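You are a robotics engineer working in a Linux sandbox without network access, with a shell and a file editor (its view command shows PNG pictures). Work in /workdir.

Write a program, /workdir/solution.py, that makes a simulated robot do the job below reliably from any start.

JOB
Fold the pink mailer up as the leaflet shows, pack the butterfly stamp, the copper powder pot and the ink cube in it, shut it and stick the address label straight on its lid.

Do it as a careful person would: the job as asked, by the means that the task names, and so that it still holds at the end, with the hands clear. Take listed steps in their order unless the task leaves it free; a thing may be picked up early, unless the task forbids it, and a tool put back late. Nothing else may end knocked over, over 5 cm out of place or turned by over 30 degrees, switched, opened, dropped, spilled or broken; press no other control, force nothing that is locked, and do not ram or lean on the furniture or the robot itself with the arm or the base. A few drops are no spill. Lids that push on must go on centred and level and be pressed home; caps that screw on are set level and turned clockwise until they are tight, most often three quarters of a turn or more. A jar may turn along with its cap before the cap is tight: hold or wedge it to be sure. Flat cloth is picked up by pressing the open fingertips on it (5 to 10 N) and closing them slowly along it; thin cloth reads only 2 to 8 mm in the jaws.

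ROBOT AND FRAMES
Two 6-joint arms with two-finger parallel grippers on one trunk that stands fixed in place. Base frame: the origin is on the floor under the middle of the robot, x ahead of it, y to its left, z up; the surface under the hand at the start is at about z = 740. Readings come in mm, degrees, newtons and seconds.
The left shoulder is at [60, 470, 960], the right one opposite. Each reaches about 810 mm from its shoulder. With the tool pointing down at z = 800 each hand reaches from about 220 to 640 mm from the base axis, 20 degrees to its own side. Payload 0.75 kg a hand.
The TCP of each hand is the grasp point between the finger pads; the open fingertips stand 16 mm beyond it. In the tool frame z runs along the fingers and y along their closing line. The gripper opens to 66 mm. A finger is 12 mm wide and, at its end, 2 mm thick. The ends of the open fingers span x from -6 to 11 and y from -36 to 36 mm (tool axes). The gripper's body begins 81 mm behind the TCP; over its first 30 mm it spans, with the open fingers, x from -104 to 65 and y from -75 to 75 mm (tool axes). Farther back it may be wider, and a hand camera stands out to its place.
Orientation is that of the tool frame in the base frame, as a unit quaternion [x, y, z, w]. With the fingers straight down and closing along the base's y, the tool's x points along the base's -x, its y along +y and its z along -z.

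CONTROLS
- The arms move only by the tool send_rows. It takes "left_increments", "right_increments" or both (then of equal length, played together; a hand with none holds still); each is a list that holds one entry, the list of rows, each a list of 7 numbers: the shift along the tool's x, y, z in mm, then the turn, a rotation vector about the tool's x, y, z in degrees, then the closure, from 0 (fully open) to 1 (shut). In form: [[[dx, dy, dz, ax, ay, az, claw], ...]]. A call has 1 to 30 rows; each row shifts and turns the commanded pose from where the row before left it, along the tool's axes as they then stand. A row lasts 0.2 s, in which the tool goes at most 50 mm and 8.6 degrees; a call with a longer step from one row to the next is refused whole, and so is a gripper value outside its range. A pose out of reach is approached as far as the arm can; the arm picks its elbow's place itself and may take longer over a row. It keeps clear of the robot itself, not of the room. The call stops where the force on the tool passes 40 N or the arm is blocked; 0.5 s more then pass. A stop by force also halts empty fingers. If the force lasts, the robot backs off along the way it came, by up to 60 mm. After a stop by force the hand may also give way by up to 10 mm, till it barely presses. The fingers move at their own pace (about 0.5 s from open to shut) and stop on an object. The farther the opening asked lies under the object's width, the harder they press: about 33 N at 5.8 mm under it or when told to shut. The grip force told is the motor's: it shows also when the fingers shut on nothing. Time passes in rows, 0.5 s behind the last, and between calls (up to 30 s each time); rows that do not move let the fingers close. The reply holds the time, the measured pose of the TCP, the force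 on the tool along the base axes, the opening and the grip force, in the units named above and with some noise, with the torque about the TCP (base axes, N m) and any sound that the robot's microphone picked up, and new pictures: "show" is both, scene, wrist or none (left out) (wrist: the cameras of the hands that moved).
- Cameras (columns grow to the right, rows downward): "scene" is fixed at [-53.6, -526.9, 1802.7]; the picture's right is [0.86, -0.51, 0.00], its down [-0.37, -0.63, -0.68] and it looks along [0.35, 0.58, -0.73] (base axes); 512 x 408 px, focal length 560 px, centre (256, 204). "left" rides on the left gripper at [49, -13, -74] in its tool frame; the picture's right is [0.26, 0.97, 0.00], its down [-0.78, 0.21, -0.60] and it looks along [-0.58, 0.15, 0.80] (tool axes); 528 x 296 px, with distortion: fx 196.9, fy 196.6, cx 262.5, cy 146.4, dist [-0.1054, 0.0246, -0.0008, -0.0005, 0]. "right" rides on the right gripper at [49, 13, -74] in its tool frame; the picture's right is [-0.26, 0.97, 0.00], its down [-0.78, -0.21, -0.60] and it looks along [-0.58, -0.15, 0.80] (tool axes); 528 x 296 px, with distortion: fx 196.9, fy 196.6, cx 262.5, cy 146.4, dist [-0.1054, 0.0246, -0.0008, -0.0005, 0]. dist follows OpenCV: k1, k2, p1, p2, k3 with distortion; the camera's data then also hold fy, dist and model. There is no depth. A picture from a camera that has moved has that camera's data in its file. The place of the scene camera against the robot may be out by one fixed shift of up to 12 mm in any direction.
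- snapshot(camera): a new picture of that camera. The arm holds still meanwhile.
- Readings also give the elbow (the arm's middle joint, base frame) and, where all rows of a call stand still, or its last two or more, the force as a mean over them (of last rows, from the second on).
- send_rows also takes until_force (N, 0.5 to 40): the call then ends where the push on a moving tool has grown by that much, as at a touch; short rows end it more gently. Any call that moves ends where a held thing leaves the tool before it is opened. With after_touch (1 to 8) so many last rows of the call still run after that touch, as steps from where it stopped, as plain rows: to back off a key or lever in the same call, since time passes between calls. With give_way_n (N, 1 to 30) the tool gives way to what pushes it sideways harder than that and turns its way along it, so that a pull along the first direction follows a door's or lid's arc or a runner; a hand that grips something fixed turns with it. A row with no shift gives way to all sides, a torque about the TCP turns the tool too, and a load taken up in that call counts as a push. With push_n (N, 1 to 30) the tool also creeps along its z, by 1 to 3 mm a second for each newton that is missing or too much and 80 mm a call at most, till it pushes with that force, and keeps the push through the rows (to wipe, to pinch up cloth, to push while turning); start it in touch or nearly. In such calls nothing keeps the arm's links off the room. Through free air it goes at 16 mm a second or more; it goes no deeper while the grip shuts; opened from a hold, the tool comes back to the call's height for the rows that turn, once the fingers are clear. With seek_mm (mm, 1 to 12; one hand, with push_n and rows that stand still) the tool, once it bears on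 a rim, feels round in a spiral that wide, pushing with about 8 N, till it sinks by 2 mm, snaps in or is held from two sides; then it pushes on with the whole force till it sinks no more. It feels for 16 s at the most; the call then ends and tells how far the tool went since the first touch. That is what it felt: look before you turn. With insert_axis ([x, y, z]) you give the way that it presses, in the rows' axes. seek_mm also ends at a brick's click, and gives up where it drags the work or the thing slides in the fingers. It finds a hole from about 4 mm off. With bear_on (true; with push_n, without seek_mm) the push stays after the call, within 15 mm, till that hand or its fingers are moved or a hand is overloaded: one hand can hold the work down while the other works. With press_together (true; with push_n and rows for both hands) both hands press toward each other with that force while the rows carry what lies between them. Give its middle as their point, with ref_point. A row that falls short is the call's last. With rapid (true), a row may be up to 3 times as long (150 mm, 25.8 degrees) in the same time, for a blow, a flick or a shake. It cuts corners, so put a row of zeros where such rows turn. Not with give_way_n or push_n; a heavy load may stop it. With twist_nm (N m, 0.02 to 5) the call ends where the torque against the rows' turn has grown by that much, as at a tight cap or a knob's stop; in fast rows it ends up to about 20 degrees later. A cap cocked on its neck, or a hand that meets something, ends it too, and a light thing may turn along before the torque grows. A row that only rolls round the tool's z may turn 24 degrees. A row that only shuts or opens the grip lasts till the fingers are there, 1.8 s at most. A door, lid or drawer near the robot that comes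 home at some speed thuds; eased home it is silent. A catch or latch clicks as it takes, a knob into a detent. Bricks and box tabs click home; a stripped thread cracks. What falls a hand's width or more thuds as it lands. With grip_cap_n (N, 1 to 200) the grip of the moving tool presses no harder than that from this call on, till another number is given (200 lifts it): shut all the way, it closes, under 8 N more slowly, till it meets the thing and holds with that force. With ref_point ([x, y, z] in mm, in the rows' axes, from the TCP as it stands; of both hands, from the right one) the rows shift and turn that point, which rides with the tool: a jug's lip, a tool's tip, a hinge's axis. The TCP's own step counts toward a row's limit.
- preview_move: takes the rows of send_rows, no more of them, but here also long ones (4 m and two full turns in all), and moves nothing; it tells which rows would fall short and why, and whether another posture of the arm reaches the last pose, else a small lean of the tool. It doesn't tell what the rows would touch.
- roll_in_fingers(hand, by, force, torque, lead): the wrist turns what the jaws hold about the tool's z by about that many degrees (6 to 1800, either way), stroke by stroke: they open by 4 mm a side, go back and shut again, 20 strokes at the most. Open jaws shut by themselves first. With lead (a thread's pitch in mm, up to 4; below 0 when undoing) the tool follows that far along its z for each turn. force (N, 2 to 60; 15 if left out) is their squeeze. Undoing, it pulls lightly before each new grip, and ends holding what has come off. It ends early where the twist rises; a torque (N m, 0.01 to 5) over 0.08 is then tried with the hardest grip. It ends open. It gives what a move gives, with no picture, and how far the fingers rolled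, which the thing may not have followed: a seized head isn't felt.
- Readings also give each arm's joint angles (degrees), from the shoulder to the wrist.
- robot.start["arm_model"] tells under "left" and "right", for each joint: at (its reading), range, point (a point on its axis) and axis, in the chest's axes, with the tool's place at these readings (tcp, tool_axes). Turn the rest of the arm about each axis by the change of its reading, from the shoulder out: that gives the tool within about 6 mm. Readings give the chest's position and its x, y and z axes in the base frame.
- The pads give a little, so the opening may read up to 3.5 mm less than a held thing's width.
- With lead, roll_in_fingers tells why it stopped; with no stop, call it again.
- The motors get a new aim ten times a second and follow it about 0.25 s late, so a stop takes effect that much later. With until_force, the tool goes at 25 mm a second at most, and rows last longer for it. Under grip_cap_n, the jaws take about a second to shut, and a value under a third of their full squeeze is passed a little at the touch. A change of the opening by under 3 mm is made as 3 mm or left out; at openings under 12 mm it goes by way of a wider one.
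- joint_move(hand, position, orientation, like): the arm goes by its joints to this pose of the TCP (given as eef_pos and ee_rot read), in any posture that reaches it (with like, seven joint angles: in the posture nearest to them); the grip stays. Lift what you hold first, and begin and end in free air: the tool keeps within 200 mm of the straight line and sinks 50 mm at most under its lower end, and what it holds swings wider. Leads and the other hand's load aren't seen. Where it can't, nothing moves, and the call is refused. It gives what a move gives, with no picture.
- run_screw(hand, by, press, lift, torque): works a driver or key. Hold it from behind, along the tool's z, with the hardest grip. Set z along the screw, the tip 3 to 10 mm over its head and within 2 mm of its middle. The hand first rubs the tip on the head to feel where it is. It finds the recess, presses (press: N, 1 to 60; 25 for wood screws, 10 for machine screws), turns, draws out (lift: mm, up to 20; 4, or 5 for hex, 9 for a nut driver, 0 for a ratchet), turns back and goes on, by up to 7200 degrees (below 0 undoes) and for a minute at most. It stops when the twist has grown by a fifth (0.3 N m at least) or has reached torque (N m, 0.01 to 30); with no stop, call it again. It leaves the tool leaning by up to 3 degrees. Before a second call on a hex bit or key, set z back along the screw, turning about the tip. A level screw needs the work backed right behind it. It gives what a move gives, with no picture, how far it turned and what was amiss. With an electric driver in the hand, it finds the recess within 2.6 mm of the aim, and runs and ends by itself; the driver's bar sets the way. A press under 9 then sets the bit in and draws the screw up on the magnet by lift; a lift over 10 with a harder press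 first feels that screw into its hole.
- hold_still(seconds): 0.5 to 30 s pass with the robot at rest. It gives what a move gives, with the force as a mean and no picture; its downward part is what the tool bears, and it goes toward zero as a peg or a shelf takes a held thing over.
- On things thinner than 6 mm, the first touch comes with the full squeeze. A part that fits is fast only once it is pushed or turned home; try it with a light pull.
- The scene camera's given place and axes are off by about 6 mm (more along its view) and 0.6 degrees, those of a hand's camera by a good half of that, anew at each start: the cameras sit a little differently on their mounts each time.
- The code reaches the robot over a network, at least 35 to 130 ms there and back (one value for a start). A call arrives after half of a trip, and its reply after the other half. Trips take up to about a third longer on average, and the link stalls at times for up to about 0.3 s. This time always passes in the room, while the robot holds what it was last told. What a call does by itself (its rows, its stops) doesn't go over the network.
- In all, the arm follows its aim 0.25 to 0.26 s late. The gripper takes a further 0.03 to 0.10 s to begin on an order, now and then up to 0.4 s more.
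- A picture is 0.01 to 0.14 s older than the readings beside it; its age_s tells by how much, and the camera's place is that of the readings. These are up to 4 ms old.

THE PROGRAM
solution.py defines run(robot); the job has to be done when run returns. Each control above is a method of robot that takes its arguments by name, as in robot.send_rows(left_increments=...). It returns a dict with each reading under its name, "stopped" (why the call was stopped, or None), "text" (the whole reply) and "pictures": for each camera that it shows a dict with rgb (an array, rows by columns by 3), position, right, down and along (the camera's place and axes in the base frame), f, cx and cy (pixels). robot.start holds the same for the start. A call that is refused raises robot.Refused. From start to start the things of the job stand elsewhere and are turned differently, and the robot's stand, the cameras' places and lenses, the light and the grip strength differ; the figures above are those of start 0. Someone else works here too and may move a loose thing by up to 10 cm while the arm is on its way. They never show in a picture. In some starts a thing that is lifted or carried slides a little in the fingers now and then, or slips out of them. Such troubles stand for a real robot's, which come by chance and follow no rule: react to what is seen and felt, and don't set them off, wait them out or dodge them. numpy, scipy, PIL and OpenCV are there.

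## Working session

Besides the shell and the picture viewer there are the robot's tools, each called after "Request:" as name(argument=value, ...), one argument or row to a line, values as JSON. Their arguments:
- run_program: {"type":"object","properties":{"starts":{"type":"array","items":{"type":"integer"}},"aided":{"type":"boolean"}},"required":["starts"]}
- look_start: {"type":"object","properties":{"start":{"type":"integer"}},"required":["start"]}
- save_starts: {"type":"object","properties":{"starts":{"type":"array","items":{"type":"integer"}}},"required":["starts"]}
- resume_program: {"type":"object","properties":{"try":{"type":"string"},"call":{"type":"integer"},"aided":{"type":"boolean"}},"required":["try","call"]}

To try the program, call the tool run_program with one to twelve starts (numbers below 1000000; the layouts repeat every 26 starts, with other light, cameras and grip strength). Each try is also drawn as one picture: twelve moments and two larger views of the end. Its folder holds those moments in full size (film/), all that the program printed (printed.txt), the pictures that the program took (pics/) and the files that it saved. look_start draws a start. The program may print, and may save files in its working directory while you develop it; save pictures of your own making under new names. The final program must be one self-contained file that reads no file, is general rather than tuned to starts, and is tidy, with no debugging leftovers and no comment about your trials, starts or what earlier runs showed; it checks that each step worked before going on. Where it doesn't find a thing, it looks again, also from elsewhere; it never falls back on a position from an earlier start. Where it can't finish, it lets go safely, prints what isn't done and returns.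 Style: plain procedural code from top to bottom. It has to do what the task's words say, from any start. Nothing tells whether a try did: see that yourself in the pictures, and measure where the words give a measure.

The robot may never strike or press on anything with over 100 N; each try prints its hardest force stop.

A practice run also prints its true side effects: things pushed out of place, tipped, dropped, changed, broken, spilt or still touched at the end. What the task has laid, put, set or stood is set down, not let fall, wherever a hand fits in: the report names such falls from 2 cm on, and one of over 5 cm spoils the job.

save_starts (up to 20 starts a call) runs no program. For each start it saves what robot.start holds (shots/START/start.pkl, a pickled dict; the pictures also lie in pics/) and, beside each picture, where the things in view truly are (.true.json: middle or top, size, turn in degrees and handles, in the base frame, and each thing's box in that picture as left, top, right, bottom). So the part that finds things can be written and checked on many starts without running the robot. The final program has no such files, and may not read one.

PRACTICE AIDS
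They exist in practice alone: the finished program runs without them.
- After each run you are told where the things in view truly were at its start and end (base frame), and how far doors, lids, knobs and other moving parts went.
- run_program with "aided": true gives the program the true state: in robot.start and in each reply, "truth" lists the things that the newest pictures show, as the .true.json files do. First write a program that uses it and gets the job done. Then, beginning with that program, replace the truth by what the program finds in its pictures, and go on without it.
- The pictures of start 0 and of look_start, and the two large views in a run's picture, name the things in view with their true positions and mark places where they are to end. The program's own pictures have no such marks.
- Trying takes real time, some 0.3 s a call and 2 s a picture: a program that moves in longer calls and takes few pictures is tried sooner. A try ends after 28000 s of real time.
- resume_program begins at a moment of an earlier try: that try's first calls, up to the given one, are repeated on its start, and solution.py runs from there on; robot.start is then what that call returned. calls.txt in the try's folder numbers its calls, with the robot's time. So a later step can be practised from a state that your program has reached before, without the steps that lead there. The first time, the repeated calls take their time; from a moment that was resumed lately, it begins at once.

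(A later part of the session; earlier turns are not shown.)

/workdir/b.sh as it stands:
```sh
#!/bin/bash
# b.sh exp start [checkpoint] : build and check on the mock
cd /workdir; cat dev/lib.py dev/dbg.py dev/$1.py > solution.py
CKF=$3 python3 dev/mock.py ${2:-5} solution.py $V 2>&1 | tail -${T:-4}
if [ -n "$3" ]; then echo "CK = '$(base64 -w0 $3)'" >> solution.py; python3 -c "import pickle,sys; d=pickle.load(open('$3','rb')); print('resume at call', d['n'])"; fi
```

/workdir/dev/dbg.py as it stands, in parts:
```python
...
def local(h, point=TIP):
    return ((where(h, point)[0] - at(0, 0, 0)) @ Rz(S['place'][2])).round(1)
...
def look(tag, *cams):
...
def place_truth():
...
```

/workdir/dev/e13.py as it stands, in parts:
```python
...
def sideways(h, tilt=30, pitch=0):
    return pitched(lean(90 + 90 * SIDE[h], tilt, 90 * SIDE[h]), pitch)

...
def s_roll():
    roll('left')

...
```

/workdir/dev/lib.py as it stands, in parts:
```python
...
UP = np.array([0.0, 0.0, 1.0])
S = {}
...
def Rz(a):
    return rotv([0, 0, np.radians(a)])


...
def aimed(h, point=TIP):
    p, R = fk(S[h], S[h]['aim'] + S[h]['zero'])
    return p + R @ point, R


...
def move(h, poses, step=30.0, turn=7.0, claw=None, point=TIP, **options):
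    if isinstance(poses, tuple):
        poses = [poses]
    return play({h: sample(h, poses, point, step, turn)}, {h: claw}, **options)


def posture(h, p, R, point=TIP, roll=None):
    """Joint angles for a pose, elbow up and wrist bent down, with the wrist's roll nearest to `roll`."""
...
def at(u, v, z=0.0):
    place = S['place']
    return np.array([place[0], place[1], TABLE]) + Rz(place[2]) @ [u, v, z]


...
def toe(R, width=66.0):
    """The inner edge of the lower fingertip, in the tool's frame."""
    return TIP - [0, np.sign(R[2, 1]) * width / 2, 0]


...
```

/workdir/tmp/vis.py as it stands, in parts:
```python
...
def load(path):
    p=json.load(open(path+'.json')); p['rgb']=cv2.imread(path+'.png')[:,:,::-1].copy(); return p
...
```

```bash
cd /workdir && cat dev/e13.py && cat dev/dbg.py && cat dev/mock.py
```

```text
def heading(az):
    return np.array([np.cos(np.radians(az)), np.sin(np.radians(az)), 0])

def arc(hinge, az, angle, radius, ahead=0.0):
    """Point on a flap's arc; az is the direction in which it folds over."""
    a = np.radians(angle)
    return at(*(np.array([hinge[0], hinge[1], radius * np.sin(a)]) + (ahead - radius * np.cos(a)) * heading(az)))

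def rise(h, z=120.0, **k):
    p, R = aimed(h)
    move(h, (np.array([p[0], p[1], max(p[2], TABLE + z)]), R), 15, **k)

def pin(h, u, v, R, claw=1, depth=9):
    travel(h, at(u, v, 120), R, claw=claw)
    move(h, (at(u, v, 12), R), 15)
    settle(h, at(u, v, 12), R, 1.5, tries=2)
    move(h, (at(u, v, 2), R), 3, learn=False)
    press(h, depth)

def steer(h, keys, step=6.0, **options):
    """Lead the lower fingertip through (place, axes, opening) keys."""
    arm = S[h]
    poses = [(p - R @ (toe(R, w) - TIP), R) for p, R, w in keys]
    path, claws, start, claw = [], [], arm['aim'], arm['claw']
    for pose, (_, _, w) in zip(poses, keys):
        leg = sample(h, [pose], TIP, min(step, 8), 5)
        path += leg
        claws += list(np.linspace(claw, 1 - w / 66, len(leg) + 1)[1:])
        arm['aim'], claw = leg[-1], 1 - w / 66
    arm['aim'] = start
    return play({h: path}, {h: np.clip(claws, 0, 1)}, **options)

def fold_over(h, hinge, az, length, roll, shift=0.0, tilt=25, second=None):
    R = lean(az, 8, roll)
    T = toe(R)
    p = arc(hinge, az, 0, length + 9)
    travel(h, p + 110 * UP, R, claw=0, point=T)
    move(h, (p + 8 * UP, R), 15, point=T); settle(h, p + 8 * UP, R, 1.5, point=T, tries=2)
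    move(h, [(p - 3 * UP, R), (arc(hinge, az, 0, length, 12) - 2 * UP, R)], 2, learn=False, point=T)
    print(' touch', local(h, T))
    move(h, [(arc(hinge, az, a, length, 12), R) for a in range(5, 56, 5)], 3, learn=False, point=T)
    move(h, [(arc(hinge, az, 50, length + 14), R), (arc(hinge, az, 25, length + 12), R), (arc(hinge, az, 6, length + 7), R)], 5, learn=False, point=T)
    if second:
        hinge = second
        move(h, (arc(hinge, az, 6, length + 7), R), 8, learn=False, point=T)
    r = length - 14
    keys = [(arc(hinge, az, a, length, 4) - min(14, length * np.sin(np.radians(a)) - 6) * UP, R, 66 - 36 * (a - 25) / 65) for a in np.linspace(25, 90, 9)]
    keys += [(arc(hinge, az, a, r, shift) + 2 * UP, lean(az, 8 + (tilt - 8) * (a - 90) / 90, roll), 30) for a in np.linspace(105, 180, 8)]
    steer(h, keys, learn=False)
    print(' over', local(h, toe(R, 30)))
    steer(h, [(arc(hinge, az, a, r + (180 - a) / 4, shift), lean(az, tilt, roll), 30) for a in np.linspace(165, 90, 6)], 8, learn=False)
    rise(h)

def s_known():
    known(); park('left'); park('right')

def flaps(h):
    s = SIDE[h]
    az = 90 + 90 * s
    pin(HANDS[s < 0], -s * 42, 30, lean(az + 180 + 10 * s, 20, -90 * s)); look('pinned'); place_truth()
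    fold_over(h, (s * 84.8, 72), az, 48.4, 90 * s); S['fold'][h + ' back ear'] = 91; look('back ear', h)
    fold_over(h, (s * 148.1, 24), az, 52.2, 90 * s, 3, 15); S['fold'].update({h + ' inner': 84, h + ' top': 10}); look('side', 'scene', h)

def s_right():
    flaps('right')

def s_left():
    rise('left'); travel('left', at(-200, 0, 150), lean(0, 10, -90))
    flaps('left')


def pitched(R, angle):
    """Hand axes turned about the box's u, tip toward the lid."""
    return rotv(np.radians(angle) * heading(S['place'][2])) @ R

def ear_pose(h, wall, offset):
    """Tip and axes of a hand that has a back ear, its tilt being the wall's angle less `offset`."""
    a = np.radians(wall)
    return at(SIDE[h] * 84.8, 51.5 + 26 * np.cos(a) - 20 * np.sin(a), 1.4 + 26 * np.sin(a) + 20 * np.cos(a)), pitched(lean(90, 0, S.get('ear roll', 0)), wall - offset)

def take_ear(h, wall, offset):
    p, R = ear_pose(h, wall, offset)
    travel(h, p + 90 * UP, R, claw=0.5)
    move(h, (p, R), 15); settle(h, p, R, 1.5, tries=2)
    grip(h, 1); print(' width', S[h]['width'], S['reply']['stopped'])

def turn_ear(h, a0, a1, offset):
    move(h, [(p - 8 * UP, R) for p, R in [ear_pose(h, a, offset) for a in np.linspace(a0, a1, 6)[1:]]], 4, 4, learn=False)
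    S['fold']['back'] = a1

def let_go(h, claw=0.6, back=60):
    grip(h, claw)
    p, R = aimed(h)
    move(h, (p - back * R[:, 2], R), 15)
    rise(h)

def drag(h, u, v, az, tilt, roll, place):
    R = lean(az, tilt, roll)
    travel(h, at(u, v, 120), R, claw=0)
    move(h, (at(u, v, 12), R), 15)
    settle(h, at(u, v, 12), R, 1.5, tries=2)
    move(h, (at(u, v, 2), R), 3, learn=False)
    press(h, 10)
    p, R = aimed(h)
    old, poses = S['place'], []
    for f in np.linspace(0, 1, 9)[1:]:
        new = old + f * (np.array(place) - old)
        Q = Rz(new[2] - old[2])
        poses.append((Q @ (p - [old[0], old[1], 0]) + [new[0], new[1], 0], Q @ R))
    move(h, poses, 5, 2.5, learn=False)
    S['place'] = np.array(place, float)
    rise(h)


def s_raise():
    rise('right'); travel('right', at(120, 10, 130), lean(90, 0, 0))
    take_ear('left', 0, 0); turn_ear('left', 0, 48, 0); look('stroke 1', 'scene', 'left')
    place_truth()
    take_ear('right', 48, 45); let_go('left')
    turn_ear('right', 48, 94, 45); look('stroke 2', 'scene', 'right')
    turn_ear('right', 94, 56, 45); let_go('right'); S['fold']['back'] = 48; look('free', 'scene', 'right'); place_truth()

def s_front():
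    travel('right', at(100, -80, 160), lean(120, 15, -90))
    R = sideways('left', 25, 25)
    spot = np.array([-25, 51.5 + 75 * np.cos(np.radians(48)), 75 * np.sin(np.radians(48))])
    travel('left', at(*spot + [0, 0, 70]), R, claw=1); move('left', (at(*spot + [0, 0, 14]), R), 15); settle('left', at(*spot + [0, 0, 14]), R, 1.5, tries=2)
    move('left', (at(*spot + [0, 10, -10]), R), 3); look('rocked %s' % local('left'), 'scene', 'left')
    S['fold']['back'] = 33
    h, az = 'right', 90
    R = lean(az + 15, 36, -90)
    R0 = lean(az + 15, 20, -90); travel(h, at(26, -112, 110), R0, claw=1 - 56 / 66, point=toe(R, 56))
    steer(h, [(at(26, -112, 45), R0, 56), (at(26, -112, 8), lean(az + 15, 26, -90), 66), (at(22, -84, 7), R, 66)], 8); look('under', 'scene', h)
    move('left', (at(*spot + [0, 0, 25]), aimed('left')[1]), 4)
    S['fold']['back'] = 45
    R = sideways('left', 33)
    move('left', [(at(-10, 20, 80), sideways('left', 30, 15)), (at(-5, 0, 30), R)], 15); move('left', (at(-5, 0, 2), R), 3, learn=False); press('left', 20); look('pinned %s' % local('left'), 'scene', h)
    hinge = (22, -51.5)
    keys = [(arc(hinge, az, a, min(42, 34 + a / 8), 0) + 2 * UP, lean(az + 15 + a / 4, 38 - a / 8, -90), 66 - a / 3) for a in np.linspace(20, 80, 5)]
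    steer(h, keys, learn=False); state('fold %s' % local(h, toe(R, S[h]['width'])), h)
    steer(h, [(arc(hinge, az, a, r), keys[-1][1], 40) for a, r in ((60, 46), (42, 56), (42, 70))], 8, learn=False)
    S['fold']['front'] = 42
    rise(h, 110); look('front', 'scene', 'right'); place_truth()

def sideways(h, tilt=30, pitch=0):
    return pitched(lean(90 + 90 * SIDE[h], tilt, 90 * SIDE[h]), pitch)

def s_front2():
    h, hinge, az = 'right', (14, -51.5), 90
    R = sideways(h)
    travel(h, at(14, -108, 110), R, claw=1)
    rise('left', 25); pin_R = sideways('left', 28, 9)
    move('left', (at(-8, 33, 14), pin_R), 10); move('left', (at(-8, 33, 2), pin_R), 3, learn=False); press('left', 22); look('pinned', 'scene', 'right'); place_truth()
    move(h, (at(14, -108, 20), R), 15)
    move(h, [(arc(hinge, az, a, 54, -7) - 14 * UP, R) for a in (42, 55, 70, 85)] + [(arc(hinge, az, a, 44, -4) + 2 * UP, R) for a in np.linspace(100, 140, 4)], 5, learn=False); state('fold %s' % local(h), h)
    move(h, [(arc(hinge, az, a, 44, -4) + 2 * UP, R) for a in np.linspace(155, 180, 3)], 5, learn=False); state('fold %s %s' % (local(h), local('left')), h)
    p, R = aimed(h)
    move(h, (p - 14 * UP + 6 * unit((S[h]['point'][1] - p) * [1, 1, 0]), R), 3, learn=False); state('fold %s %s' % (local(h), S['reply']['right_wrist_force']), h)
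    move(h, [(arc(hinge, az, a, 44 + (180 - a) / 4), R) for a in np.linspace(165, 90, 6)], 8, learn=False)
    S['fold']['front'] = 88; rise(h, 90); look('front', 'scene', 'right'); place_truth()

def shift(h, xy):
    p, R = aimed(h)
    move(h, (p + [xy[0] - S['place'][0], xy[1] - S['place'][1], 0], R), 4, learn=False)
    S['place'][:2] = xy

def front_ear(h):
    s = SIDE[h]
    def key(a, z=16):
        return at(s * (84.8 + 33 * np.cos(np.radians(a))), -51.5 + 33 * np.sin(np.radians(a)), z), sideways(h, np.interp(a, (20, 80), (8, 24)), np.interp(a, (20, 90, 150), (22, 0, -12)))
    o = HANDS[s < 0]
    R = key(0)[1]
    travel(h, at(s * 110, -106, 100), R, claw=1)
    pin(o, 0, -29, sideways(o, 28), depth=16); look(None, 'scene', h); place_truth(); shift(o, (385, 0))
    move(o, (aimed(o)[0], sideways(o, 28, 5)), 3, 3, learn=False); look(' propped %s' % local(o), 'scene', h); place_truth()
    move(h, [(at(s * 108, -106, 70), R), (at(s * 108, -96, 16), R)], 15)
    move(h, [key(a) for a in range(-40, 36, 15)], 5, learn=False); state(' sweep', h)
    move(h, [key(a) for a in np.linspace(50, 162, 8)], 5, learn=False); state(' sweep %s' % local(h), h)
    S['fold'][h + ' front ear'] = 85
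    move(h, [key(135, 20), key(110, 45), key(90, 80)], 8, learn=False)

def s_ears():
    rise('left', 90)
    front_ear('right'); look('ear', 'scene', 'right'); place_truth()
    rise('left'); look(None, 'scene', 'right', 'left'); place_truth()
    front_ear('left'); look('ear', 'scene', 'left'); place_truth()

def prelift(h):
    s = SIDE[h]
    az, hinge = 90 + 90 * s, (s * 88.2, -5)
    R = sideways(h, 15)
    T = toe(R, 66)
    p = arc(hinge, az, 0, 70)
    travel(h, p + 110 * UP, R, claw=0, point=T)
    move(h, (p + 10 * UP, R), 15, point=T); settle(h, p + 10 * UP, R, 1.5, point=T, tries=2)
    move(h, [(p + UP, R), (arc(hinge, az, 0, 61, 6) + UP, R)], 2, learn=False, point=T)
    move(h, [(arc(hinge, az, a, 61 - a / 8, 6), R) for a in range(5, 71, 5)], 3, learn=False, point=T); state(' lift %s' % local(h, T), h)
    move(h, [(arc(hinge, az, 55, 58), R), (arc(hinge, az, 30, 72), R), (arc(hinge, az, 30, 72) + 80 * UP, R)], 6, learn=False, point=T)
    S['fold'][h + ' outer'] = 34

def bump(h):
    s = SIDE[h]
    R = sideways(h, 24, 15)
    travel(h, at(s * 45, -80, 100), R, claw=1)
    move(h, [(at(s * 45, -80, 44), R)], 15); move(h, [(at(s * 45, -54, 44), R)], 3, learn=False); state(' bumped', h)
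    move(h, [(at(s * 45, -72, 48), R), (at(s * 50, -72, 100), R)], 10); state(' free', h)

def s_prelift():
    rise('right', 14); move('right', (at(5, 10, 12), sideways('right', 28)), 8); move('right', (at(5, 10, 2), sideways('right', 28)), 3, learn=False); press('right', 16); look(None, 'scene', 'left'); place_truth()
    prelift('left'); bump('left'); look('ready', 'scene', 'left'); place_truth()


def s_hold():
    rise('right'); S['ear roll'] = 180; look(None, 'scene', 'right', 'left'); place_truth()
    take_ear('right', 36, 50); look('taken', 'scene', 'right'); turn_ear('right', 36, 94, 50)
    look('held', 'scene', 'left'); place_truth()

def roll(h):
    s = SIDE[h]
    az, hinge, v = 90 + 90 * s, (s * 88.2, -10), -10
    def axes(tilt):
        return sideways(h, tilt, 24)
    R = axes(25)
    T = toe(R, 66)
    p = arc(hinge, az, 22, 66)
    travel(h, p + 100 * UP, R, claw=0, point=T)
    move(h, (p, R), 15, point=T); settle(h, p, R, 1.5, point=T, tries=2)
    keys = [(arc(hinge, az, a, r), axes(25 + 9 * (a - 25) / 71), 66) for a, r in zip(np.linspace(25, 96, 7), (56, 52, 50, 49, 48, 48, 48))]
    steer(h, keys, 5, learn=False); look(' raised %s' % local(h, T), 'scene', h)
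    for z, tilt, w in ((48, 34, 35), (42, 20, 30), (33, 12, 23), (22, 5, 15), (14, 0, 11)):
        steer(h, [(at(s * (83 + (48 - z) / 5), v, z), axes(tilt), w)], 3, learn=False); state(' curl %s' % local(h, toe(axes(5), S[h]['width'])), h)
    grip(h, 1, grip_cap_n=12); state(' width %s' % S[h]['width'], h)
    move(h, (at(s * 86, v, 4), axes(0)), 3, learn=False); state(' push %s' % local(h), h)
    grip(h, 1, grip_cap_n=200); print([x for x in S['reply']['text'].split('\n') if x.split(':')[0] not in S['reply']]); look('rolled', 'scene', h)
    grip(h, 0.5); look('opened', 'scene', h)

def s_roll():
    roll('left')

def run(robot):
    staged(robot, [s_known, s_right, s_left, s_raise, s_front, s_front2, s_ears, s_prelift, s_hold, s_roll])
import pickle
np.set_printoptions(precision=1, suppress=True, linewidth=200)
SHORT = {'left': 'L', 'right': 'R', 'outer wall': 'out', 'wall top': 'top', 'inner wall': 'in', 'front ear': 'fe', 'back ear': 'be', 'lid wing': 'wing', 'front wall': 'F', 'back wall': 'B', 'tuck flap': 'tuck', 'pink mailer ': '', ' ': ''}
LOG = []
def truth(name):
    for t in S['reply'].get('truth', []):
        if t['name'] == name:
            return t
def state(tag='', cam='scene', only=None):
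    if cam:
        r = S['robot'].snapshot(camera=cam)
        S['reply'] = dict(S['reply'], truth=r.get('truth', []), pictures=r['pictures'])
    out = []
    for t in S['reply'].get('truth', []):
        n = t['name']
        for a, b in SHORT.items():
            n = n.replace(a, b)
        if 'now' in t and (abs(t['now']) > 0.6):
            out.append('%s=%.0f' % (n, t['now']))
        if t['name'] == 'pink mailer':
            out.insert(0, '%s y%s t%s' % (t['centre'], t['yaw'], t['tilt']))
    print('[%.0fs]' % S['reply']['t'], tag, ' '.join(out))
def local(h, point=TIP):
    return ((where(h, point)[0] - at(0, 0, 0)) @ Rz(S['place'][2])).round(1)
def save_cal(name):
    pickle.dump({h: {k: S[h][k] for k in ('zero', 'mount')} for h in HANDS} | {'place': S['place']}, open(name, 'wb'))
    print({h: {k: S[h][k].round(5).tolist() for k in ('zero', 'mount')} for h in HANDS}, S['place'].round(2).tolist())
CAL = {389: {'left': {'zero': [-0.01353, -0.00932, 0.00402, 0.04841, -0.00209, -0.02829], 'mount': [6.9189, -3.01195, -3.08763, -0.00144, 6e-05, 0.00052]}, 'right': {'zero': [-0.00177, -0.00575, 0.00486, 0.00031, -0.00243, 0.01581], 'mount': [1.26348, 1.0121, 1.87184, -0.00334, -0.00418, 0.00018]}, 'place': [389.46, 14.67, -89.67]}}
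def known():
    c = CAL[int(truth('pink mailer')['centre'][0])]
    for h in HANDS:
        S[h].update({k: np.array(v) for k, v in c[h].items()})
    S['place'] = np.array(c['place'])

CK = None
class Counter:
    def __init__(s, robot, n=0):
        s.robot, s.n, s.start, s.Refused = robot, n, robot.start, robot.Refused
    def __getattr__(s, k):
        f = getattr(s.robot, k)
        def g(*a, **kw):
            s.n += 1
            return f(*a, **kw)
        return g
def staged(robot, stages, upto=None):
    first = 0
    if CK:
        import base64
        d = pickle.loads(base64.b64decode(CK))
        S.clear(); S.update(d['S']); first = [f.__name__ for f in stages].index(d['name']) + 1
        S['robot'] = Counter(robot, d['n'])
    else:
        setup(Counter(robot))
    for f in stages[first:]:
        f()
        keep = {k: v for k, v in S.items() if k != 'robot'}
        keep['reply'] = {k: v for k, v in S['reply'].items() if k not in ('pictures',)}
        pickle.dump(dict(S=keep, name=f.__name__, n=S['robot'].n), open('ck_%s.pkl' % f.__name__, 'wb'))
        print('== %s done, call %d' % (f.__name__, S['robot'].n))
        if f.__name__ == upto:
            break
def look(tag, *cams):
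    seen = {}
    for cam in cams or ('scene',):
        r = S['robot'].snapshot(camera=cam)
        seen.update({t['name']: t for t in r.get('truth', [])})
    S['reply'] = dict(S['reply'], truth=list(seen.values()))
    if tag is not None:
        state(tag, None)

def place_truth():
    t = truth('pink mailer')
    yaws = [t['yaw']]
    for n, k in (('right outer wall', 90), ('left outer wall', -90), ('front wall', 180)):
        w = truth('pink mailer ' + n)
        if w:
            a = np.degrees(np.arctan2(w['axis'][1], w['axis'][0])) + k
            yaws.append(t['yaw'] + (a - t['yaw'] + 90) % 180 - 90)
    if 'MOCK' not in globals():
        S['place'] = np.array([t['centre'][0] + 0.6, t['centre'][1] - 2.0, np.mean(yaws)])
"""Kinematic stand-in: python3 dev/mock.py START [file]; checks reach and syntax only."""
import sys, pickle, json, copy, numpy as np, runpy, os
from scipy.spatial.transform import Rotation
s=int(sys.argv[1]); f=sys.argv[2] if len(sys.argv)>2 else '/workdir/solution.py'
start=pickle.load(open(f'/workdir/shots/{s}/start.pkl','rb'))
start['truth']=json.load(open(f'/workdir/shots/{s}/pics/000_scene.true.json'))['things']
G={'__name__':'sol'}; exec(compile(open(f).read(),f,'exec'),G)
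os.chdir('/workdir/tmp')
import cv2
GRID={}
for n,(_,_,_,o) in G['PANELS'].items():
    o=np.array(o,np.float32); g=[(u,v,0) for u in np.arange(o[:,0].min(),o[:,0].max(),9) for v in np.arange(o[:,1].min(),o[:,1].max(),9) if cv2.pointPolygonTest(o,(float(u),float(v)),False)>0]
    GRID[n]=np.array(g+[(*p,0) for p in G['edge_points'](np.vstack([o,o[:1]]),6)[0]])
def lifted(p,Rm,w):
    z=min((p+Rm@[4,k*w/2,16])[2] for k in (-1,1))
    return p+[0,0,max(0,734-z)]
class R:
    Refused=RuntimeError
    def __init__(s): s.start=start; s.r=dict(start,text='t: 0'); s.n=0; s.q={}; s.p={}; s.pics=0
    def send_rows(s,show='none',**k):
        s.n+=1; r=dict(s.r)
        for h in ('left','right'):
            rows=k.get(h+'_increments')
            if not rows: continue
            assert len(rows[0])<=30
            arm=G['S'][h]; p,Rm=s.p.get(h,(np.array(start[h+'_eef_pos']),Rotation.from_quat(start[h+'_ee_rot']).as_matrix()))
            trace=[]
            for w in rows[0]:
                assert np.linalg.norm(w[:3])<=50 and np.linalg.norm(w[3:6])<=8.6 and 0<=w[6]<=1
                p=p+Rm@w[:3]; Rm=Rm@G['rotv'](np.radians(w[3:6])); trace.append((lifted(p,Rm,66*(1-w[6])),Rm))
            s.p[h]=(p,Rm); q,e=G['ik'](arm,p,Rm,arm['aim']); q=q-arm['way']*G['friction'](arm,q)
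            s.check(h,trace,rows[0])
            p,Rm=G['fk'](arm,q); r[h+'_eef_pos']=list(p); r[h+'_ee_rot']=list(Rotation.from_matrix(Rm).as_quat())
            r[h+'_joint angles']=list(np.insert(np.degrees(q),2,0)); r[h+'_gripper_width']=66*(1-rows[0][-1][6]); n=len(rows[0])
        r['t']+=0.2*n+0.5; s.r=r; s.pics+=show!='none'; return r
    def check(s,h,trace,rows):
        S=G['S']; o='left' if h=='right' else 'right'; worst={}
        po,Ro=G['where'](o,np.zeros(3)); po=lifted(po,Ro,S[o]['width']); Bo=G['hand_balls'](o,S[o]['width']); Po=po+Bo[:,:3]@Ro.T
        frames=G['panel_frames'](S.get('fold',{}),S['place']) if 'place' in S else {}; keep=[1,2]+list(range(4,16))
        lab=[t for t in start['truth'] if t['name']=='address label']
        for (p,Rm),w in zip(trace,rows):
            B=G['hand_balls'](h,66*(1-w[6])); P=p+B[:,:3]@Rm.T
            d={'other':(np.linalg.norm(P[:,None]-Po,axis=2)-B[:,3:]-Bo[:,3]).min(),
               'platform':(np.hypot(np.maximum(P[:,0]-180,0),np.maximum(P[:,2]-833,0))-B[:,3]).min(),
               'table':(P[6:,2]-740-B[6:,3]).min()}
            if lab:
                Q=(P-lab[0]['centre'])@G['Rz'](lab[0]['yaw'])-[0,24,-38]
                d['feeder']=(np.linalg.norm(np.maximum(np.abs(Q)-[58,69,38],0),axis=1)-B[:,3]).min()
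            for n,(Q,t) in frames.items():
                if n!='base': d[n]=(np.linalg.norm((GRID[n]@Q.T+t)[:,None]-P[keep],axis=2)-B[keep,3]).min()+9
            for k,v in d.items(): worst[k]=min(worst.get(k,99),v)
        bad={k:round(v-9*(k in GRID)) for k,v in worst.items() if v<12}
        if bad:
            f=sys._getframe(); names=[]
            while f: names.append(f.f_code.co_name); f=f.f_back
            print('CLOSE',s.n,h,bad,[n for n in names if n not in('check','send_rows','g','play','staged','run','<module>')])
    def snapshot(s,camera): s.pics+=1; return s.r
    def hold_still(s,seconds): return s.r
G['MOCK']=True
if os.environ.get('CKF'):
    import base64
    G['CK']=base64.b64encode(open('/workdir/'+os.environ['CKF'],'rb').read())
    d=pickle.load(open('/workdir/'+os.environ['CKF'],'rb')); start.update({k:v for k,v in d['S']['reply'].items() if k not in ('truth','text','stopped')})
    POSE={h:d['S'][h]['cmd'] for h in ('left','right')}
else: POSE={}
G['calibrate']=lambda pics,place:np.array(place,float)
if len(sys.argv)<=3: G['print']=lambda *a,**k:None
rb=R(); rb.p.update(POSE)
try: G['run'](rb)
finally: print('calls',rb.n,'pics',rb.pics,'t',round(rb.r['t']))
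```

Request:
resume_program(
  try="037_start5",
  call=126,
  aided=true,
)

```text
start 5: the program crashed; ended at 392 s after 85 calls; force stops 0; side effects: kit box left front ear is still touched; kit box right back ear is still touched; kit box right front ear is still touched; picture: runs/039_start5/film.png
truly, at the start (base frame, mm): pink mailer middle [389.0, 17.0, 741.0], turned -90.0 degrees; butterfly stamp middle [602.0, 315.0, 752.0], turned -46.0 degrees; pink mailer inside top [393.0, 17.0, 743.0], turned -90.0 degrees; copper powder pot middle [434.0, 269.0, 758.0], turned 44.0 degrees; ink cube middle [339.0, 267.0, 750.0], turned 86.0 degrees; address label middle [443.0, -284.0, 815.0], turned -119.0 degrees; pink mailer left inner wall middle [388.0, 190.0, 741.0], turned to 0.0 degrees (shut 90.0, open 0.0); pink mailer left wall top middle [388.0, 161.0, 741.0], turned to -0.0 degrees (shut 90.0, open 0.0); pink mailer left outer wall middle [388.0, 132.0, 741.0], turned to -0.0 degrees (shut 90.0, open 0.0); pink mailer left back ear middle [465.0, 124.0, 741.0], turned to 0.0 degrees (shut 90.0, open 0.0); pink mailer left front ear middle [312.0, 123.0, 741.0], turned to -0.0 degrees (shut 90.0, open 0.0); pink mailer front wall middle [311.0, 16.0, 741.0], turned to 0.0 degrees (shut 90.0, open 0.0); pink mailer right front ear middle [313.0, -91.0, 741.0], turned to -0.0 degrees (shut 90.0, open 0.0); pink mailer left lid wing middle [543.0, 114.0, 741.0], turned to 0.0 degrees (shut 90.0, open 0.0); pink mailer right outer wall middle [390.0, -98.0, 741.0], turned to -0.0 degrees (shut 90.0, open 0.0); pink mailer right wall top middle [390.0, -128.0, 741.0], turned to -0.0 degrees (shut 90.0, open 0.0)
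truly, at the end (base frame, mm): pink mailer middle [376.0, 2.0, 745.0], turned -85.0 degrees; butterfly stamp middle [602.0, 315.0, 752.0], turned -46.0 degrees; pink mailer inside top [380.0, 3.0, 746.0], turned -85.0 degrees; copper powder pot middle [437.0, 276.0, 758.0], turned 45.0 degrees; ink cube middle [339.0, 267.0, 750.0], turned 86.0 degrees; address label middle [443.0, -284.0, 815.0], turned -119.0 degrees; pink mailer right back ear middle [410.0, -79.0, 771.0], turned to 91.4 degrees (shut 90.0, open 0.0); pink mailer left inner wall middle [362.0, 122.0, 799.0], turned to 85.3 degrees (shut 90.0, open 0.0); pink mailer left wall top middle [363.0, 136.0, 777.0], turned to 9.9 degrees (shut 90.0, open 0.0); pink mailer left outer wall middle [366.0, 112.0, 760.0], turned to 34.8 degrees (shut 90.0, open 0.0); pink mailer left front ear middle [337.0, 82.0, 768.0], turned to 94.7 degrees (shut 90.0, open 0.0); pink mailer right outer wall middle [385.0, -112.0, 745.0], turned to 0.9 degrees (shut 90.0, open 0.0); pink mailer right front ear middle [352.0, -87.0, 768.0], turned to 84.2 degrees (shut 90.0, open 0.0); pink mailer left back ear middle [396.0, 89.0, 771.0], turned to 90.4 degrees (shut 90.0, open 0.0); pink mailer right inner wall middle [386.0, -143.0, 772.0], turned to 84.8 degrees (shut 90.0, open 0.0); pink mailer right wall top middle [388.0, -142.0, 746.0], turned to 9.7 degrees (shut 90.0, open 0.0)
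truly, parts that move: pink mailer left inner wall turns from 90 (shut) to 0 (open) degrees: 0 at the start, 0 to 85.3 on the way, 85.3 at the end; pink mailer left wall top turns from 90 (shut) to 0 (open) degrees: -0 at the start, -0 to 9.9 on the way, 9.9 at the end; pink mailer left outer wall turns from 90 (shut) to 0 (open) degrees: -0 at the start, -0 to 74.9 on the way, 34.8 at the end; pink mailer left back ear turns from 90 (shut) to 0 (open) degrees: 0 at the start, 0 to 90.4 on the way, 90.4 at the end; pink mailer left front ear turns from 90 (shut) to 0 (open) degrees: -0 at the start, -34.8 to 165.9 on the way, 94.7 at the end; pink mailer front wall turns from 90 (shut) to 0 (open) degrees: 0 at the start, 0 to 92.7 on the way, 88.4 at the end; pink mailer right front ear turns from 90 (shut) to 0 (open) degrees: -0 at the start, -34.8 to 160.7 on the way, 84.2 at the end; pink mailer left lid wing turns from 90 (shut) to 0 (open) degrees: 0 at the start, 0 to 0 on the way, 0 at the end

[292s]  sweep [ 55.7 -41.6  14.4] [391.0, 7.0, 741.0] y-87.0 t0 Rfe=161 F=81 Rin=85 Rtop=10 Rbe=89 B=36 Lfe=-35 Lbe=90
[295s] ear [391.0, 7.0, 741.0] y-87.0 t0 F=80 Rfe=84 Rin=85 Rbe=89 B=36 Rtop=10 Lfe=-35 Lbe=90 Ltop=10
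[314s]  propped [ -2.6 -27.5   4.8] [385.0, 4.0, 741.0] y-88.0 t0 F=80 Rfe=84 B=36 Lfe=-35 Rbe=89 Lbe=90 Rtop=10 Rin=85
[321s]  sweep [385.0, 4.0, 741.0] y-88.0 t0 Lfe=59 F=81 Lin=85 Ltop=10 Rfe=84 Lbe=90 B=36 Rbe=89
[325s]  sweep [-56.1 -39.2  13.5] [385.0, 3.0, 741.0] y-88.0 t0 Lfe=166 F=79 Rfe=84 Lin=85 Ltop=10 Lbe=90 B=36 Rbe=89
[328s] ear [385.0, 3.0, 741.0] y-88.0 t0 F=78 Lfe=86 Lin=85 Rfe=84 Lbe=90 B=36 Ltop=10 Rbe=89
== s_ears done, call 172
[350s]  lift [-102.3   -4.6   46.4] [382.0, 2.0, 741.0] y-87.0 t0 Lin=85 Ltop=10 Lout=75 Lfe=87 B=36 Lbe=90 F=84 Rbe=89 Rfe=84
[363s]  bumped [382.0, 2.0, 741.0] y-87.0 t0 B=36 Lfe=88 F=93 Rbe=89 Rfe=84 Lin=85 Lout=35 Lbe=90 Ltop=10
[366s]  free [382.0, 2.0, 741.0] y-87.0 t0 B=36 F=88 Rbe=89 Rfe=84 Lfe=86 Lbe=90 Lin=85 Lout=35
[366s] ready [382.0, 2.0, 741.0] y-87.0 t0 B=36 F=88 Rbe=89 Rfe=84 Lfe=86 Lbe=90 Lin=85 Lout=35
== s_prelift done, call 194
 width 2.0 None
[381s] taken [379.0, -2.0, 742.0] y-87.0 t0 Rbe=90 Rin=85 Rfe=84 B=36 Rtop=10 Lfe=85 F=88 Lin=85
[384s] held [376.0, 2.0, 745.0] y-85.0 t4 Rbe=92 Rout=1 Rfe=84 Rin=85 Rtop=10 B=91 Lfe=85 Lin=85 F=88
== s_hold done, call 207
Traceback (most recent call last):
  File "solution.py", line 878, in run
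    staged(robot, [s_known, s_right, s_left, s_raise, s_front, s_front2, s_ears, s_prelift, s_hold, s_roll])
    ~~~~~~^^^^^^^^^^^^^^^^^^^^^^^^^^^^^^^^^^^^^^^^^^^^^^^^^^^^^^^^^^^^^^^^^^^^^^^^^^^^^^^^^^^^^^^^^^^^^^^^^^
  File "solution.py", line 612, in staged
    f()
    ~^^
  File "solution.py", line 875, in s_roll
    roll('left')
    ~~~~^^^^^^^^
  File "solution.py", line 866, in roll
    steer(h, keys, 5, learn=False); look(' raised %s' % local(h, T), 'scene', h)
    ~~~~~^^^^^^^^^^^^^^^^^^^^^^^^^
  File "solution.py", line 663, in steer
    leg = sample(h, [pose], TIP, min(step, 8), 5)
  File "solution.py", line 153, in sample
    raise Failed('the %s hand cannot reach %s %s' % (h, np.round(ps[i]), np.degrees(q).round()))
<run_path>.Failed: the left hand cannot reach [354.  64. 804.] [  54.   25.  117. -125.    2.  175.]
```

```bash
cd /workdir && ls runs/039_start5 runs/039_start5/pics | tail -50 && tail -30 runs/039_start5/calls.txt
```

```text
182_scene.json
182_scene.png
183_right.json
183_right.png
184_left.json
184_left.png
192_scene.json
192_scene.png
193_left.json
193_left.png
196_scene.json
196_scene.png
197_left.json
197_left.png
200_left.json
200_left.png
202_left.json
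202_left.png
204_scene.json
204_scene.png
205_left.json
205_left.png
210_scene.json
210_scene.png
211_left.json
211_left.png
218_left.json
218_left.png
224_left.json
224_left.png
226_left.json
226_left.png
227_scene.json
227_scene.png
228_left.json
228_left.png
230_scene.json
230_scene.png
231_right.json
231_right.png
232_left.json
232_left.png
237_scene.json
237_scene.png
238_right.json
238_right.png
240_scene.json
240_scene.png
241_left.json
241_left.png
182 341.4 s send_rows
183 344.8 s send_rows
184 350.2 s send_rows
185 350.2 s snapshot
186 355.6 s send_rows
187 358.0 s send_rows
188 360.2 s send_rows
189 362.8 s send_rows
190 362.9 s snapshot
191 365.9 s send_rows
192 365.9 s snapshot
193 366.0 s snapshot
194 366.1 s snapshot
195 369.2 s send_rows
196 369.3 s snapshot
197 369.4 s snapshot
198 369.4 s snapshot
199 375.5 s send_rows
200 376.4 s send_rows
201 379.2 s send_rows
202 380.6 s send_rows
203 380.7 s snapshot
204 380.7 s snapshot
205 384.5 s send_rows
206 384.6 s snapshot
207 384.6 s snapshot
208 386.6 s send_rows
209 389.4 s send_rows
210 390.5 s send_rows
211 391.5 s send_rows
```

View /workdir/runs/039_start5/film.png

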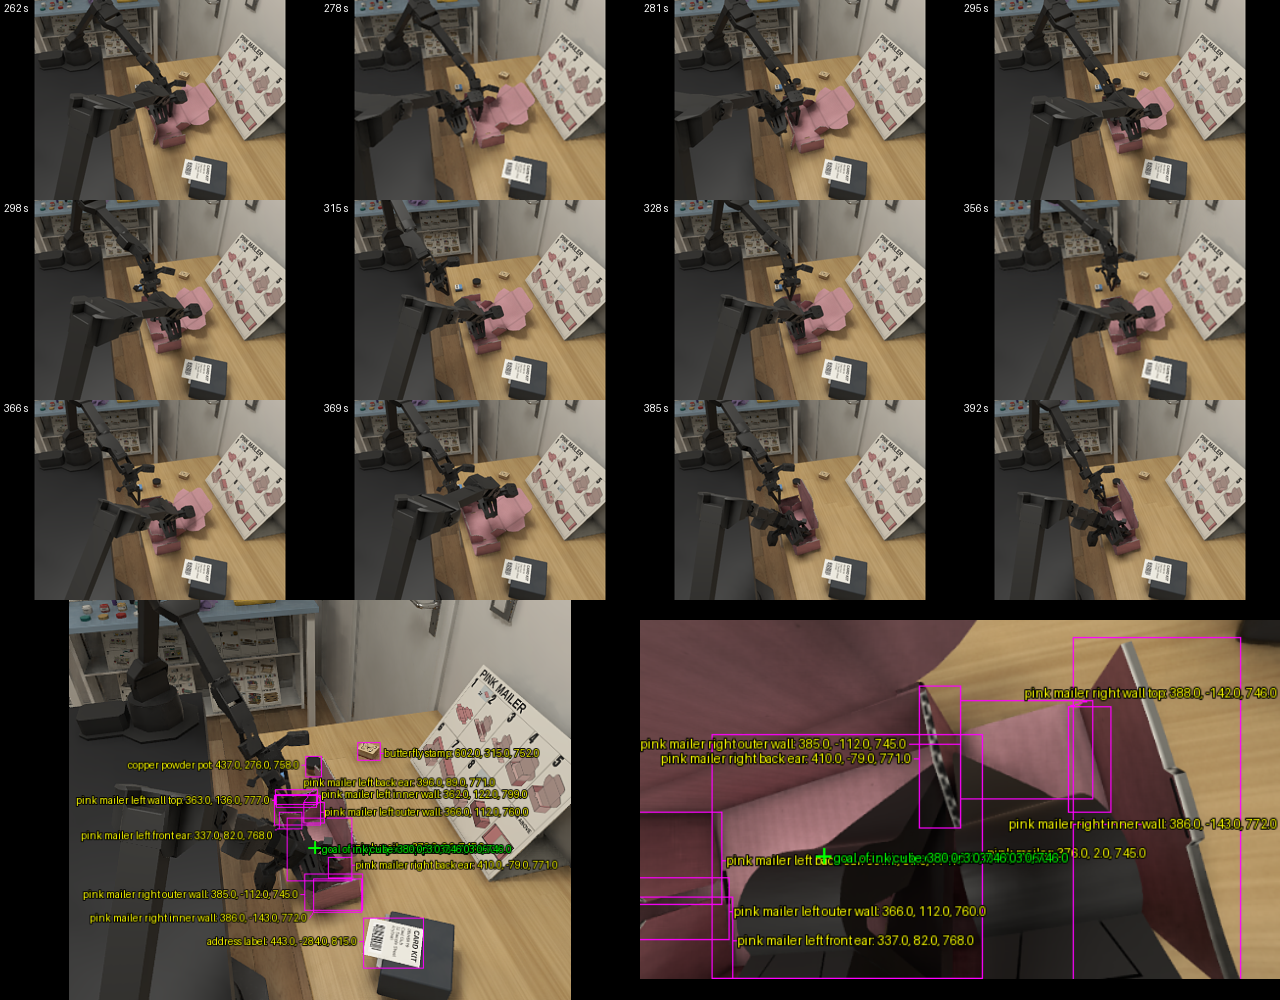

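```bash
cd /workdir && head -12 runs/039_start5/printed.txt && ls runs/039_start5/*.pkl && cat > tmp/q.py <<'E'
import pickle,sys,numpy as np
exec(open('/workdir/dev/lib.py').read()); exec(open('/workdir/dev/dbg.py').read()); exec(open('/workdir/dev/e13.py').read())
d=pickle.load(open('/workdir/runs/039_start5/ck_s_hold.pkl','rb')); S.update(d['S'])
print(S['place'], local('right'), (aimed('right')[0]-at(0,0,0))@Rz(S['place'][2]))
print(np.degrees(S['right']['q']), np.degrees(S['right']['aim']), S['right']['way'], np.degrees(S['right']['bias']), S['reply']['right_wrist_force'])
print(np.degrees(S['left']['range']).round().tolist())
for x in (375,385,395):
  S['place']=np.array([x,0,-90.])
  for roll,pitches in ((0,(12,18,24)),(180,(0,6,12))):
    for pitch in pitches:
      out=[]
      for u,z,tilt in ((-150,25,25),(-120,45,28),(-84,48,34),(-84,48,25),(-90,14,0)):
        R=sideways('left',tilt,pitch)@Rz(roll)
        try: out.append(np.degrees(posture('left',at(u,-10,z),R,toe(R,66))[2:]).round())
        except Failed as e: out.append('X')
      print(x,roll,pitch,*out)
E
python3 tmp/q.py
```

```text
[281s]  propped [  0.3 -12.9   5.2] [396.0, 7.0, 741.0] y-87.0 t0 F=86 B=36 Rfe=-35 Lfe=-35 Lbe=90 Rbe=89 Rin=85 Ltop=10
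[288s]  sweep [394.0, 7.0, 741.0] y-86.0 t0 Rfe=57 F=86 Rin=85 Rtop=10 B=36 Rbe=89 Lbe=90 Ltop=10
[292s]  sweep [ 55.7 -41.6  14.4] [391.0, 7.0, 741.0] y-87.0 t0 Rfe=161 F=81 Rin=85 Rtop=10 Rbe=89 B=36 Lfe=-35 Lbe=90
[295s] ear [391.0, 7.0, 741.0] y-87.0 t0 F=80 Rfe=84 Rin=85 Rbe=89 B=36 Rtop=10 Lfe=-35 Lbe=90 Ltop=10
[314s]  propped [ -2.6 -27.5   4.8] [385.0, 4.0, 741.0] y-88.0 t0 F=80 Rfe=84 B=36 Lfe=-35 Rbe=89 Lbe=90 Rtop=10 Rin=85
[321s]  sweep [385.0, 4.0, 741.0] y-88.0 t0 Lfe=59 F=81 Lin=85 Ltop=10 Rfe=84 Lbe=90 B=36 Rbe=89
[325s]  sweep [-56.1 -39.2  13.5] [385.0, 3.0, 741.0] y-88.0 t0 Lfe=166 F=79 Rfe=84 Lin=85 Ltop=10 Lbe=90 B=36 Rbe=89
[328s] ear [385.0, 3.0, 741.0] y-88.0 t0 F=78 Lfe=86 Lin=85 Rfe=84 Lbe=90 B=36 Ltop=10 Rbe=89
== s_ears done, call 172
[350s]  lift [-102.3   -4.6   46.4] [382.0, 2.0, 741.0] y-87.0 t0 Lin=85 Ltop=10 Lout=75 Lfe=87 B=36 Lbe=90 F=84 Rbe=89 Rfe=84
[363s]  bumped [382.0, 2.0, 741.0] y-87.0 t0 B=36 Lfe=88 F=93 Rbe=89 Rfe=84 Lin=85 Lout=35 Lbe=90 Ltop=10
[366s]  free [382.0, 2.0, 741.0] y-87.0 t0 B=36 F=88 Rbe=89 Rfe=84 Lfe=86 Lbe=90 Lin=85 Lout=35
runs/039_start5/ck_s_ears.pkl
runs/039_start5/ck_s_hold.pkl
runs/039_start5/ck_s_prelift.pkl
[376.6   0.  -85.3] [84.8 32.5 28.6] [88.9 29.8 17.9]
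[ 62.1  40.5 100.1 -74.4  38.7 -60.6] [ 62.   41.4 100.7 -75.1  38.2 -59.6] [ 1.  1.  1. -1.  1.  1.] [-0.  -0.3 -0.5 -0.4  0.2  0.1] [1.6, 0.0, 8.5]
[[-175.0, 175.0], [-104.0, 70.0], [2.0, 178.0], [-175.0, 175.0], [-105.0, 126.0], [-175.0, 175.0]]
375 0 12 [116.  35.  16.   8.] [112.  35.  18.  11.] [109.  52.  18.  -4.] [103.  16.  23.  34.] [ 99. -18.  40.  65.]
375 0 18 [119.  37.   8.   6.] [115.  34.  10.  11.] [112.  63.  11. -17.] [107.   4.  15.  45.] [102. -28.  36.  76.]
375 0 24 [122.   4.  -1.  38.] [119.  28.   2.  16.] [115. 110.   5. -65.] [110. -24.  10.  72.] [105. -41.  34.  90.]
375 180 0 [ 109.   35.   31. -169.] [ 106.   37.   33. -167.] X [  97.   26.   36. -153.] [  85.   -3.   54. -127.]
375 180 6 X [ 110.   36.   25. -168.] X [ 101.   22.   29. -150.] [  80.   -9.   53. -119.]
375 180 12 X [ 113.   36.   17. -169.] X [ 104.   16.   21. -145.] [  84.  -17.   48. -111.]
385 0 12 [114.  35.  17.   8.] [110.  35.  19.  11.] [107.  51.  19.  -3.] [101.  16.  24.  33.] [ 97. -17.  41.  64.]
385 0 18 [117.  36.   9.   6.] [114.  34.  11.  10.] [111.  60.  12. -15.] [105.   6.  16.  42.] [101. -28.  37.  75.]
385 0 24 [121.  88.   1. -47.] [117.  33.   3.  11.] [114.  99.   6. -54.] [108. -20.  10.  66.] [104. -40.  34.  88.]
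385 180 0 [ 107.   35.   32. -169.] [ 104.   36.   34. -167.] X [  95.   26.   37. -153.] [  83.   -3.   55. -128.]
385 180 6 X [ 108.   36.   26. -168.] X [  99.   22.   30. -151.] [  79.   -9.   54. -120.]
385 180 12 X X X [ 103.   16.   22. -146.] [  83.  -16.   49. -113.]
395 0 12 [112.  34.  18.   8.] [108.  34.  21.  11.] [105.  49.  20.  -2.] [100.  17.  25.  32.] [ 95. -17.  41.  62.]
395 0 18 [116.  35.  10.   6.] [112.  34.  12.   9.] [109.  58.  13. -13.] [103.   7.  17.  40.] [ 99. -27.  37.  73.]
395 0 24 [119.  55.   2. -15.] [116.  34.   4.   8.] [112.  89.   6. -46.] [107. -15.  11.  61.] [103. -39.  34.  86.]
395 180 0 [ 105.   34.   34. -169.] [ 102.   35.   35. -167.] X [  93.   26.   39. -153.] [  81.   -3.   56. -129.]
395 180 6 X [ 106.   35.   27. -168.] X [  97.   22.   31. -152.] [  77.   -9.   55. -121.]
395 180 12 X X X [ 101.   17.   23. -148.] [  81.  -16.   49. -114.]
```

```bash
cd /workdir && python3 - <<'E'
s=open('dev/e13.py').read()
s=s.replace("""az, hinge, v = 90 + 90 * s, (s * 88.2, -10), -10
    def axes(tilt):
        return sideways(h, tilt, 24)""","""az, hinge, v = 90 + 90 * s, (s * 88.2, -28), -28
    def axes(tilt):
        return sideways(h, tilt, 14)""")
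s=s.replace("""def s_roll():
    roll('left')""","""def s_roll():
    p, R = aimed('right'); move('right', (p - 10 * UP, R), 3, learn=False); look('pressed %s' % local('right'), 'scene', 'left'); place_truth()
    roll('left')""")
open('dev/e13.py','w').write(s)
E
T=20 ./b.sh e13 5 runs/039_start5/ck_s_hold.pkl
```

```text
CLOSE 1 right {'table': 10, 'right front ear': -11, 'right back ear': 0} ['move', 's_roll']
CLOSE 4 left {'left inner': -4} ['steer', 'roll', 's_roll']
CLOSE 5 left {'left inner': -2} ['steer', 'roll', 's_roll']
CLOSE 6 left {'left inner': -9} ['steer', 'roll', 's_roll']
CLOSE 7 left {'tuck': 2, 'left inner': -13} ['steer', 'roll', 's_roll']
CLOSE 8 left {'front': 2, 'lid': -3, 'tuck': -3, 'left inner': -13, 'left wing': -2} ['steer', 'roll', 's_roll']
CLOSE 9 left {'front': -3, 'lid': -3, 'tuck': -3, 'left front ear': -5, 'left inner': -10, 'left wing': -4} ['steer', 'roll', 's_roll']
CLOSE 10 left {'front': -3, 'lid': -3, 'tuck': 0, 'left front ear': -8, 'left inner': -10, 'left wing': -4} ['grip', 'roll', 's_roll']
CLOSE 11 left {'front': -3, 'lid': -5, 'tuck': -1, 'left front ear': -9, 'left inner': -11, 'left wing': -5} ['move', 'roll', 's_roll']
CLOSE 12 left {'front': -3, 'lid': -5, 'tuck': -1, 'left front ear': -6, 'left inner': -8, 'left wing': -4} ['grip', 'roll', 's_roll']
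CLOSE 13 left {'front': -4, 'lid': -5, 'tuck': -1, 'left inner': -16, 'left wing': -4} ['grip', 'roll', 's_roll']
calls 13 pics 15 t 408
resume at call 207
```

```bash
cd /workdir && sed -i 's/(s \* 88.2, -28), -28/(s * 88.2, -22), -22/; s/return sideways(h, tilt, 14)/return sideways(h, tilt, 20 - tilt \/ 6)/' dev/e13.py && T=20 ./b.sh e13 5 runs/039_start5/ck_s_hold.pkl
```

```text
CLOSE 1 right {'table': 10, 'right front ear': -11, 'right back ear': 0} ['move', 's_roll']
CLOSE 3 left {'left inner': 2} ['move', 'roll', 's_roll']
CLOSE 4 left {'left inner': 2} ['move', 'settle', 'roll', 's_roll']
CLOSE 5 left {'left inner': -4} ['steer', 'roll', 's_roll']
CLOSE 6 left {'left inner': -1} ['steer', 'roll', 's_roll']
CLOSE 7 left {'left inner': -10} ['steer', 'roll', 's_roll']
CLOSE 8 left {'left inner': -14} ['steer', 'roll', 's_roll']
CLOSE 9 left {'front': 2, 'left inner': -14} ['steer', 'roll', 's_roll']
CLOSE 10 left {'front': -3, 'left front ear': -4, 'left inner': -10} ['steer', 'roll', 's_roll']
CLOSE 11 left {'front': -2, 'left front ear': -8, 'left inner': -10} ['grip', 'roll', 's_roll']
CLOSE 12 left {'front': -3, 'left front ear': -8, 'left inner': -11} ['move', 'roll', 's_roll']
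CLOSE 13 left {'front': -3, 'left front ear': -7, 'left inner': -6} ['grip', 'roll', 's_roll']
CLOSE 14 left {'front': -3, 'left inner': -17} ['grip', 'roll', 's_roll']
calls 14 pics 15 t 409
resume at call 207
```

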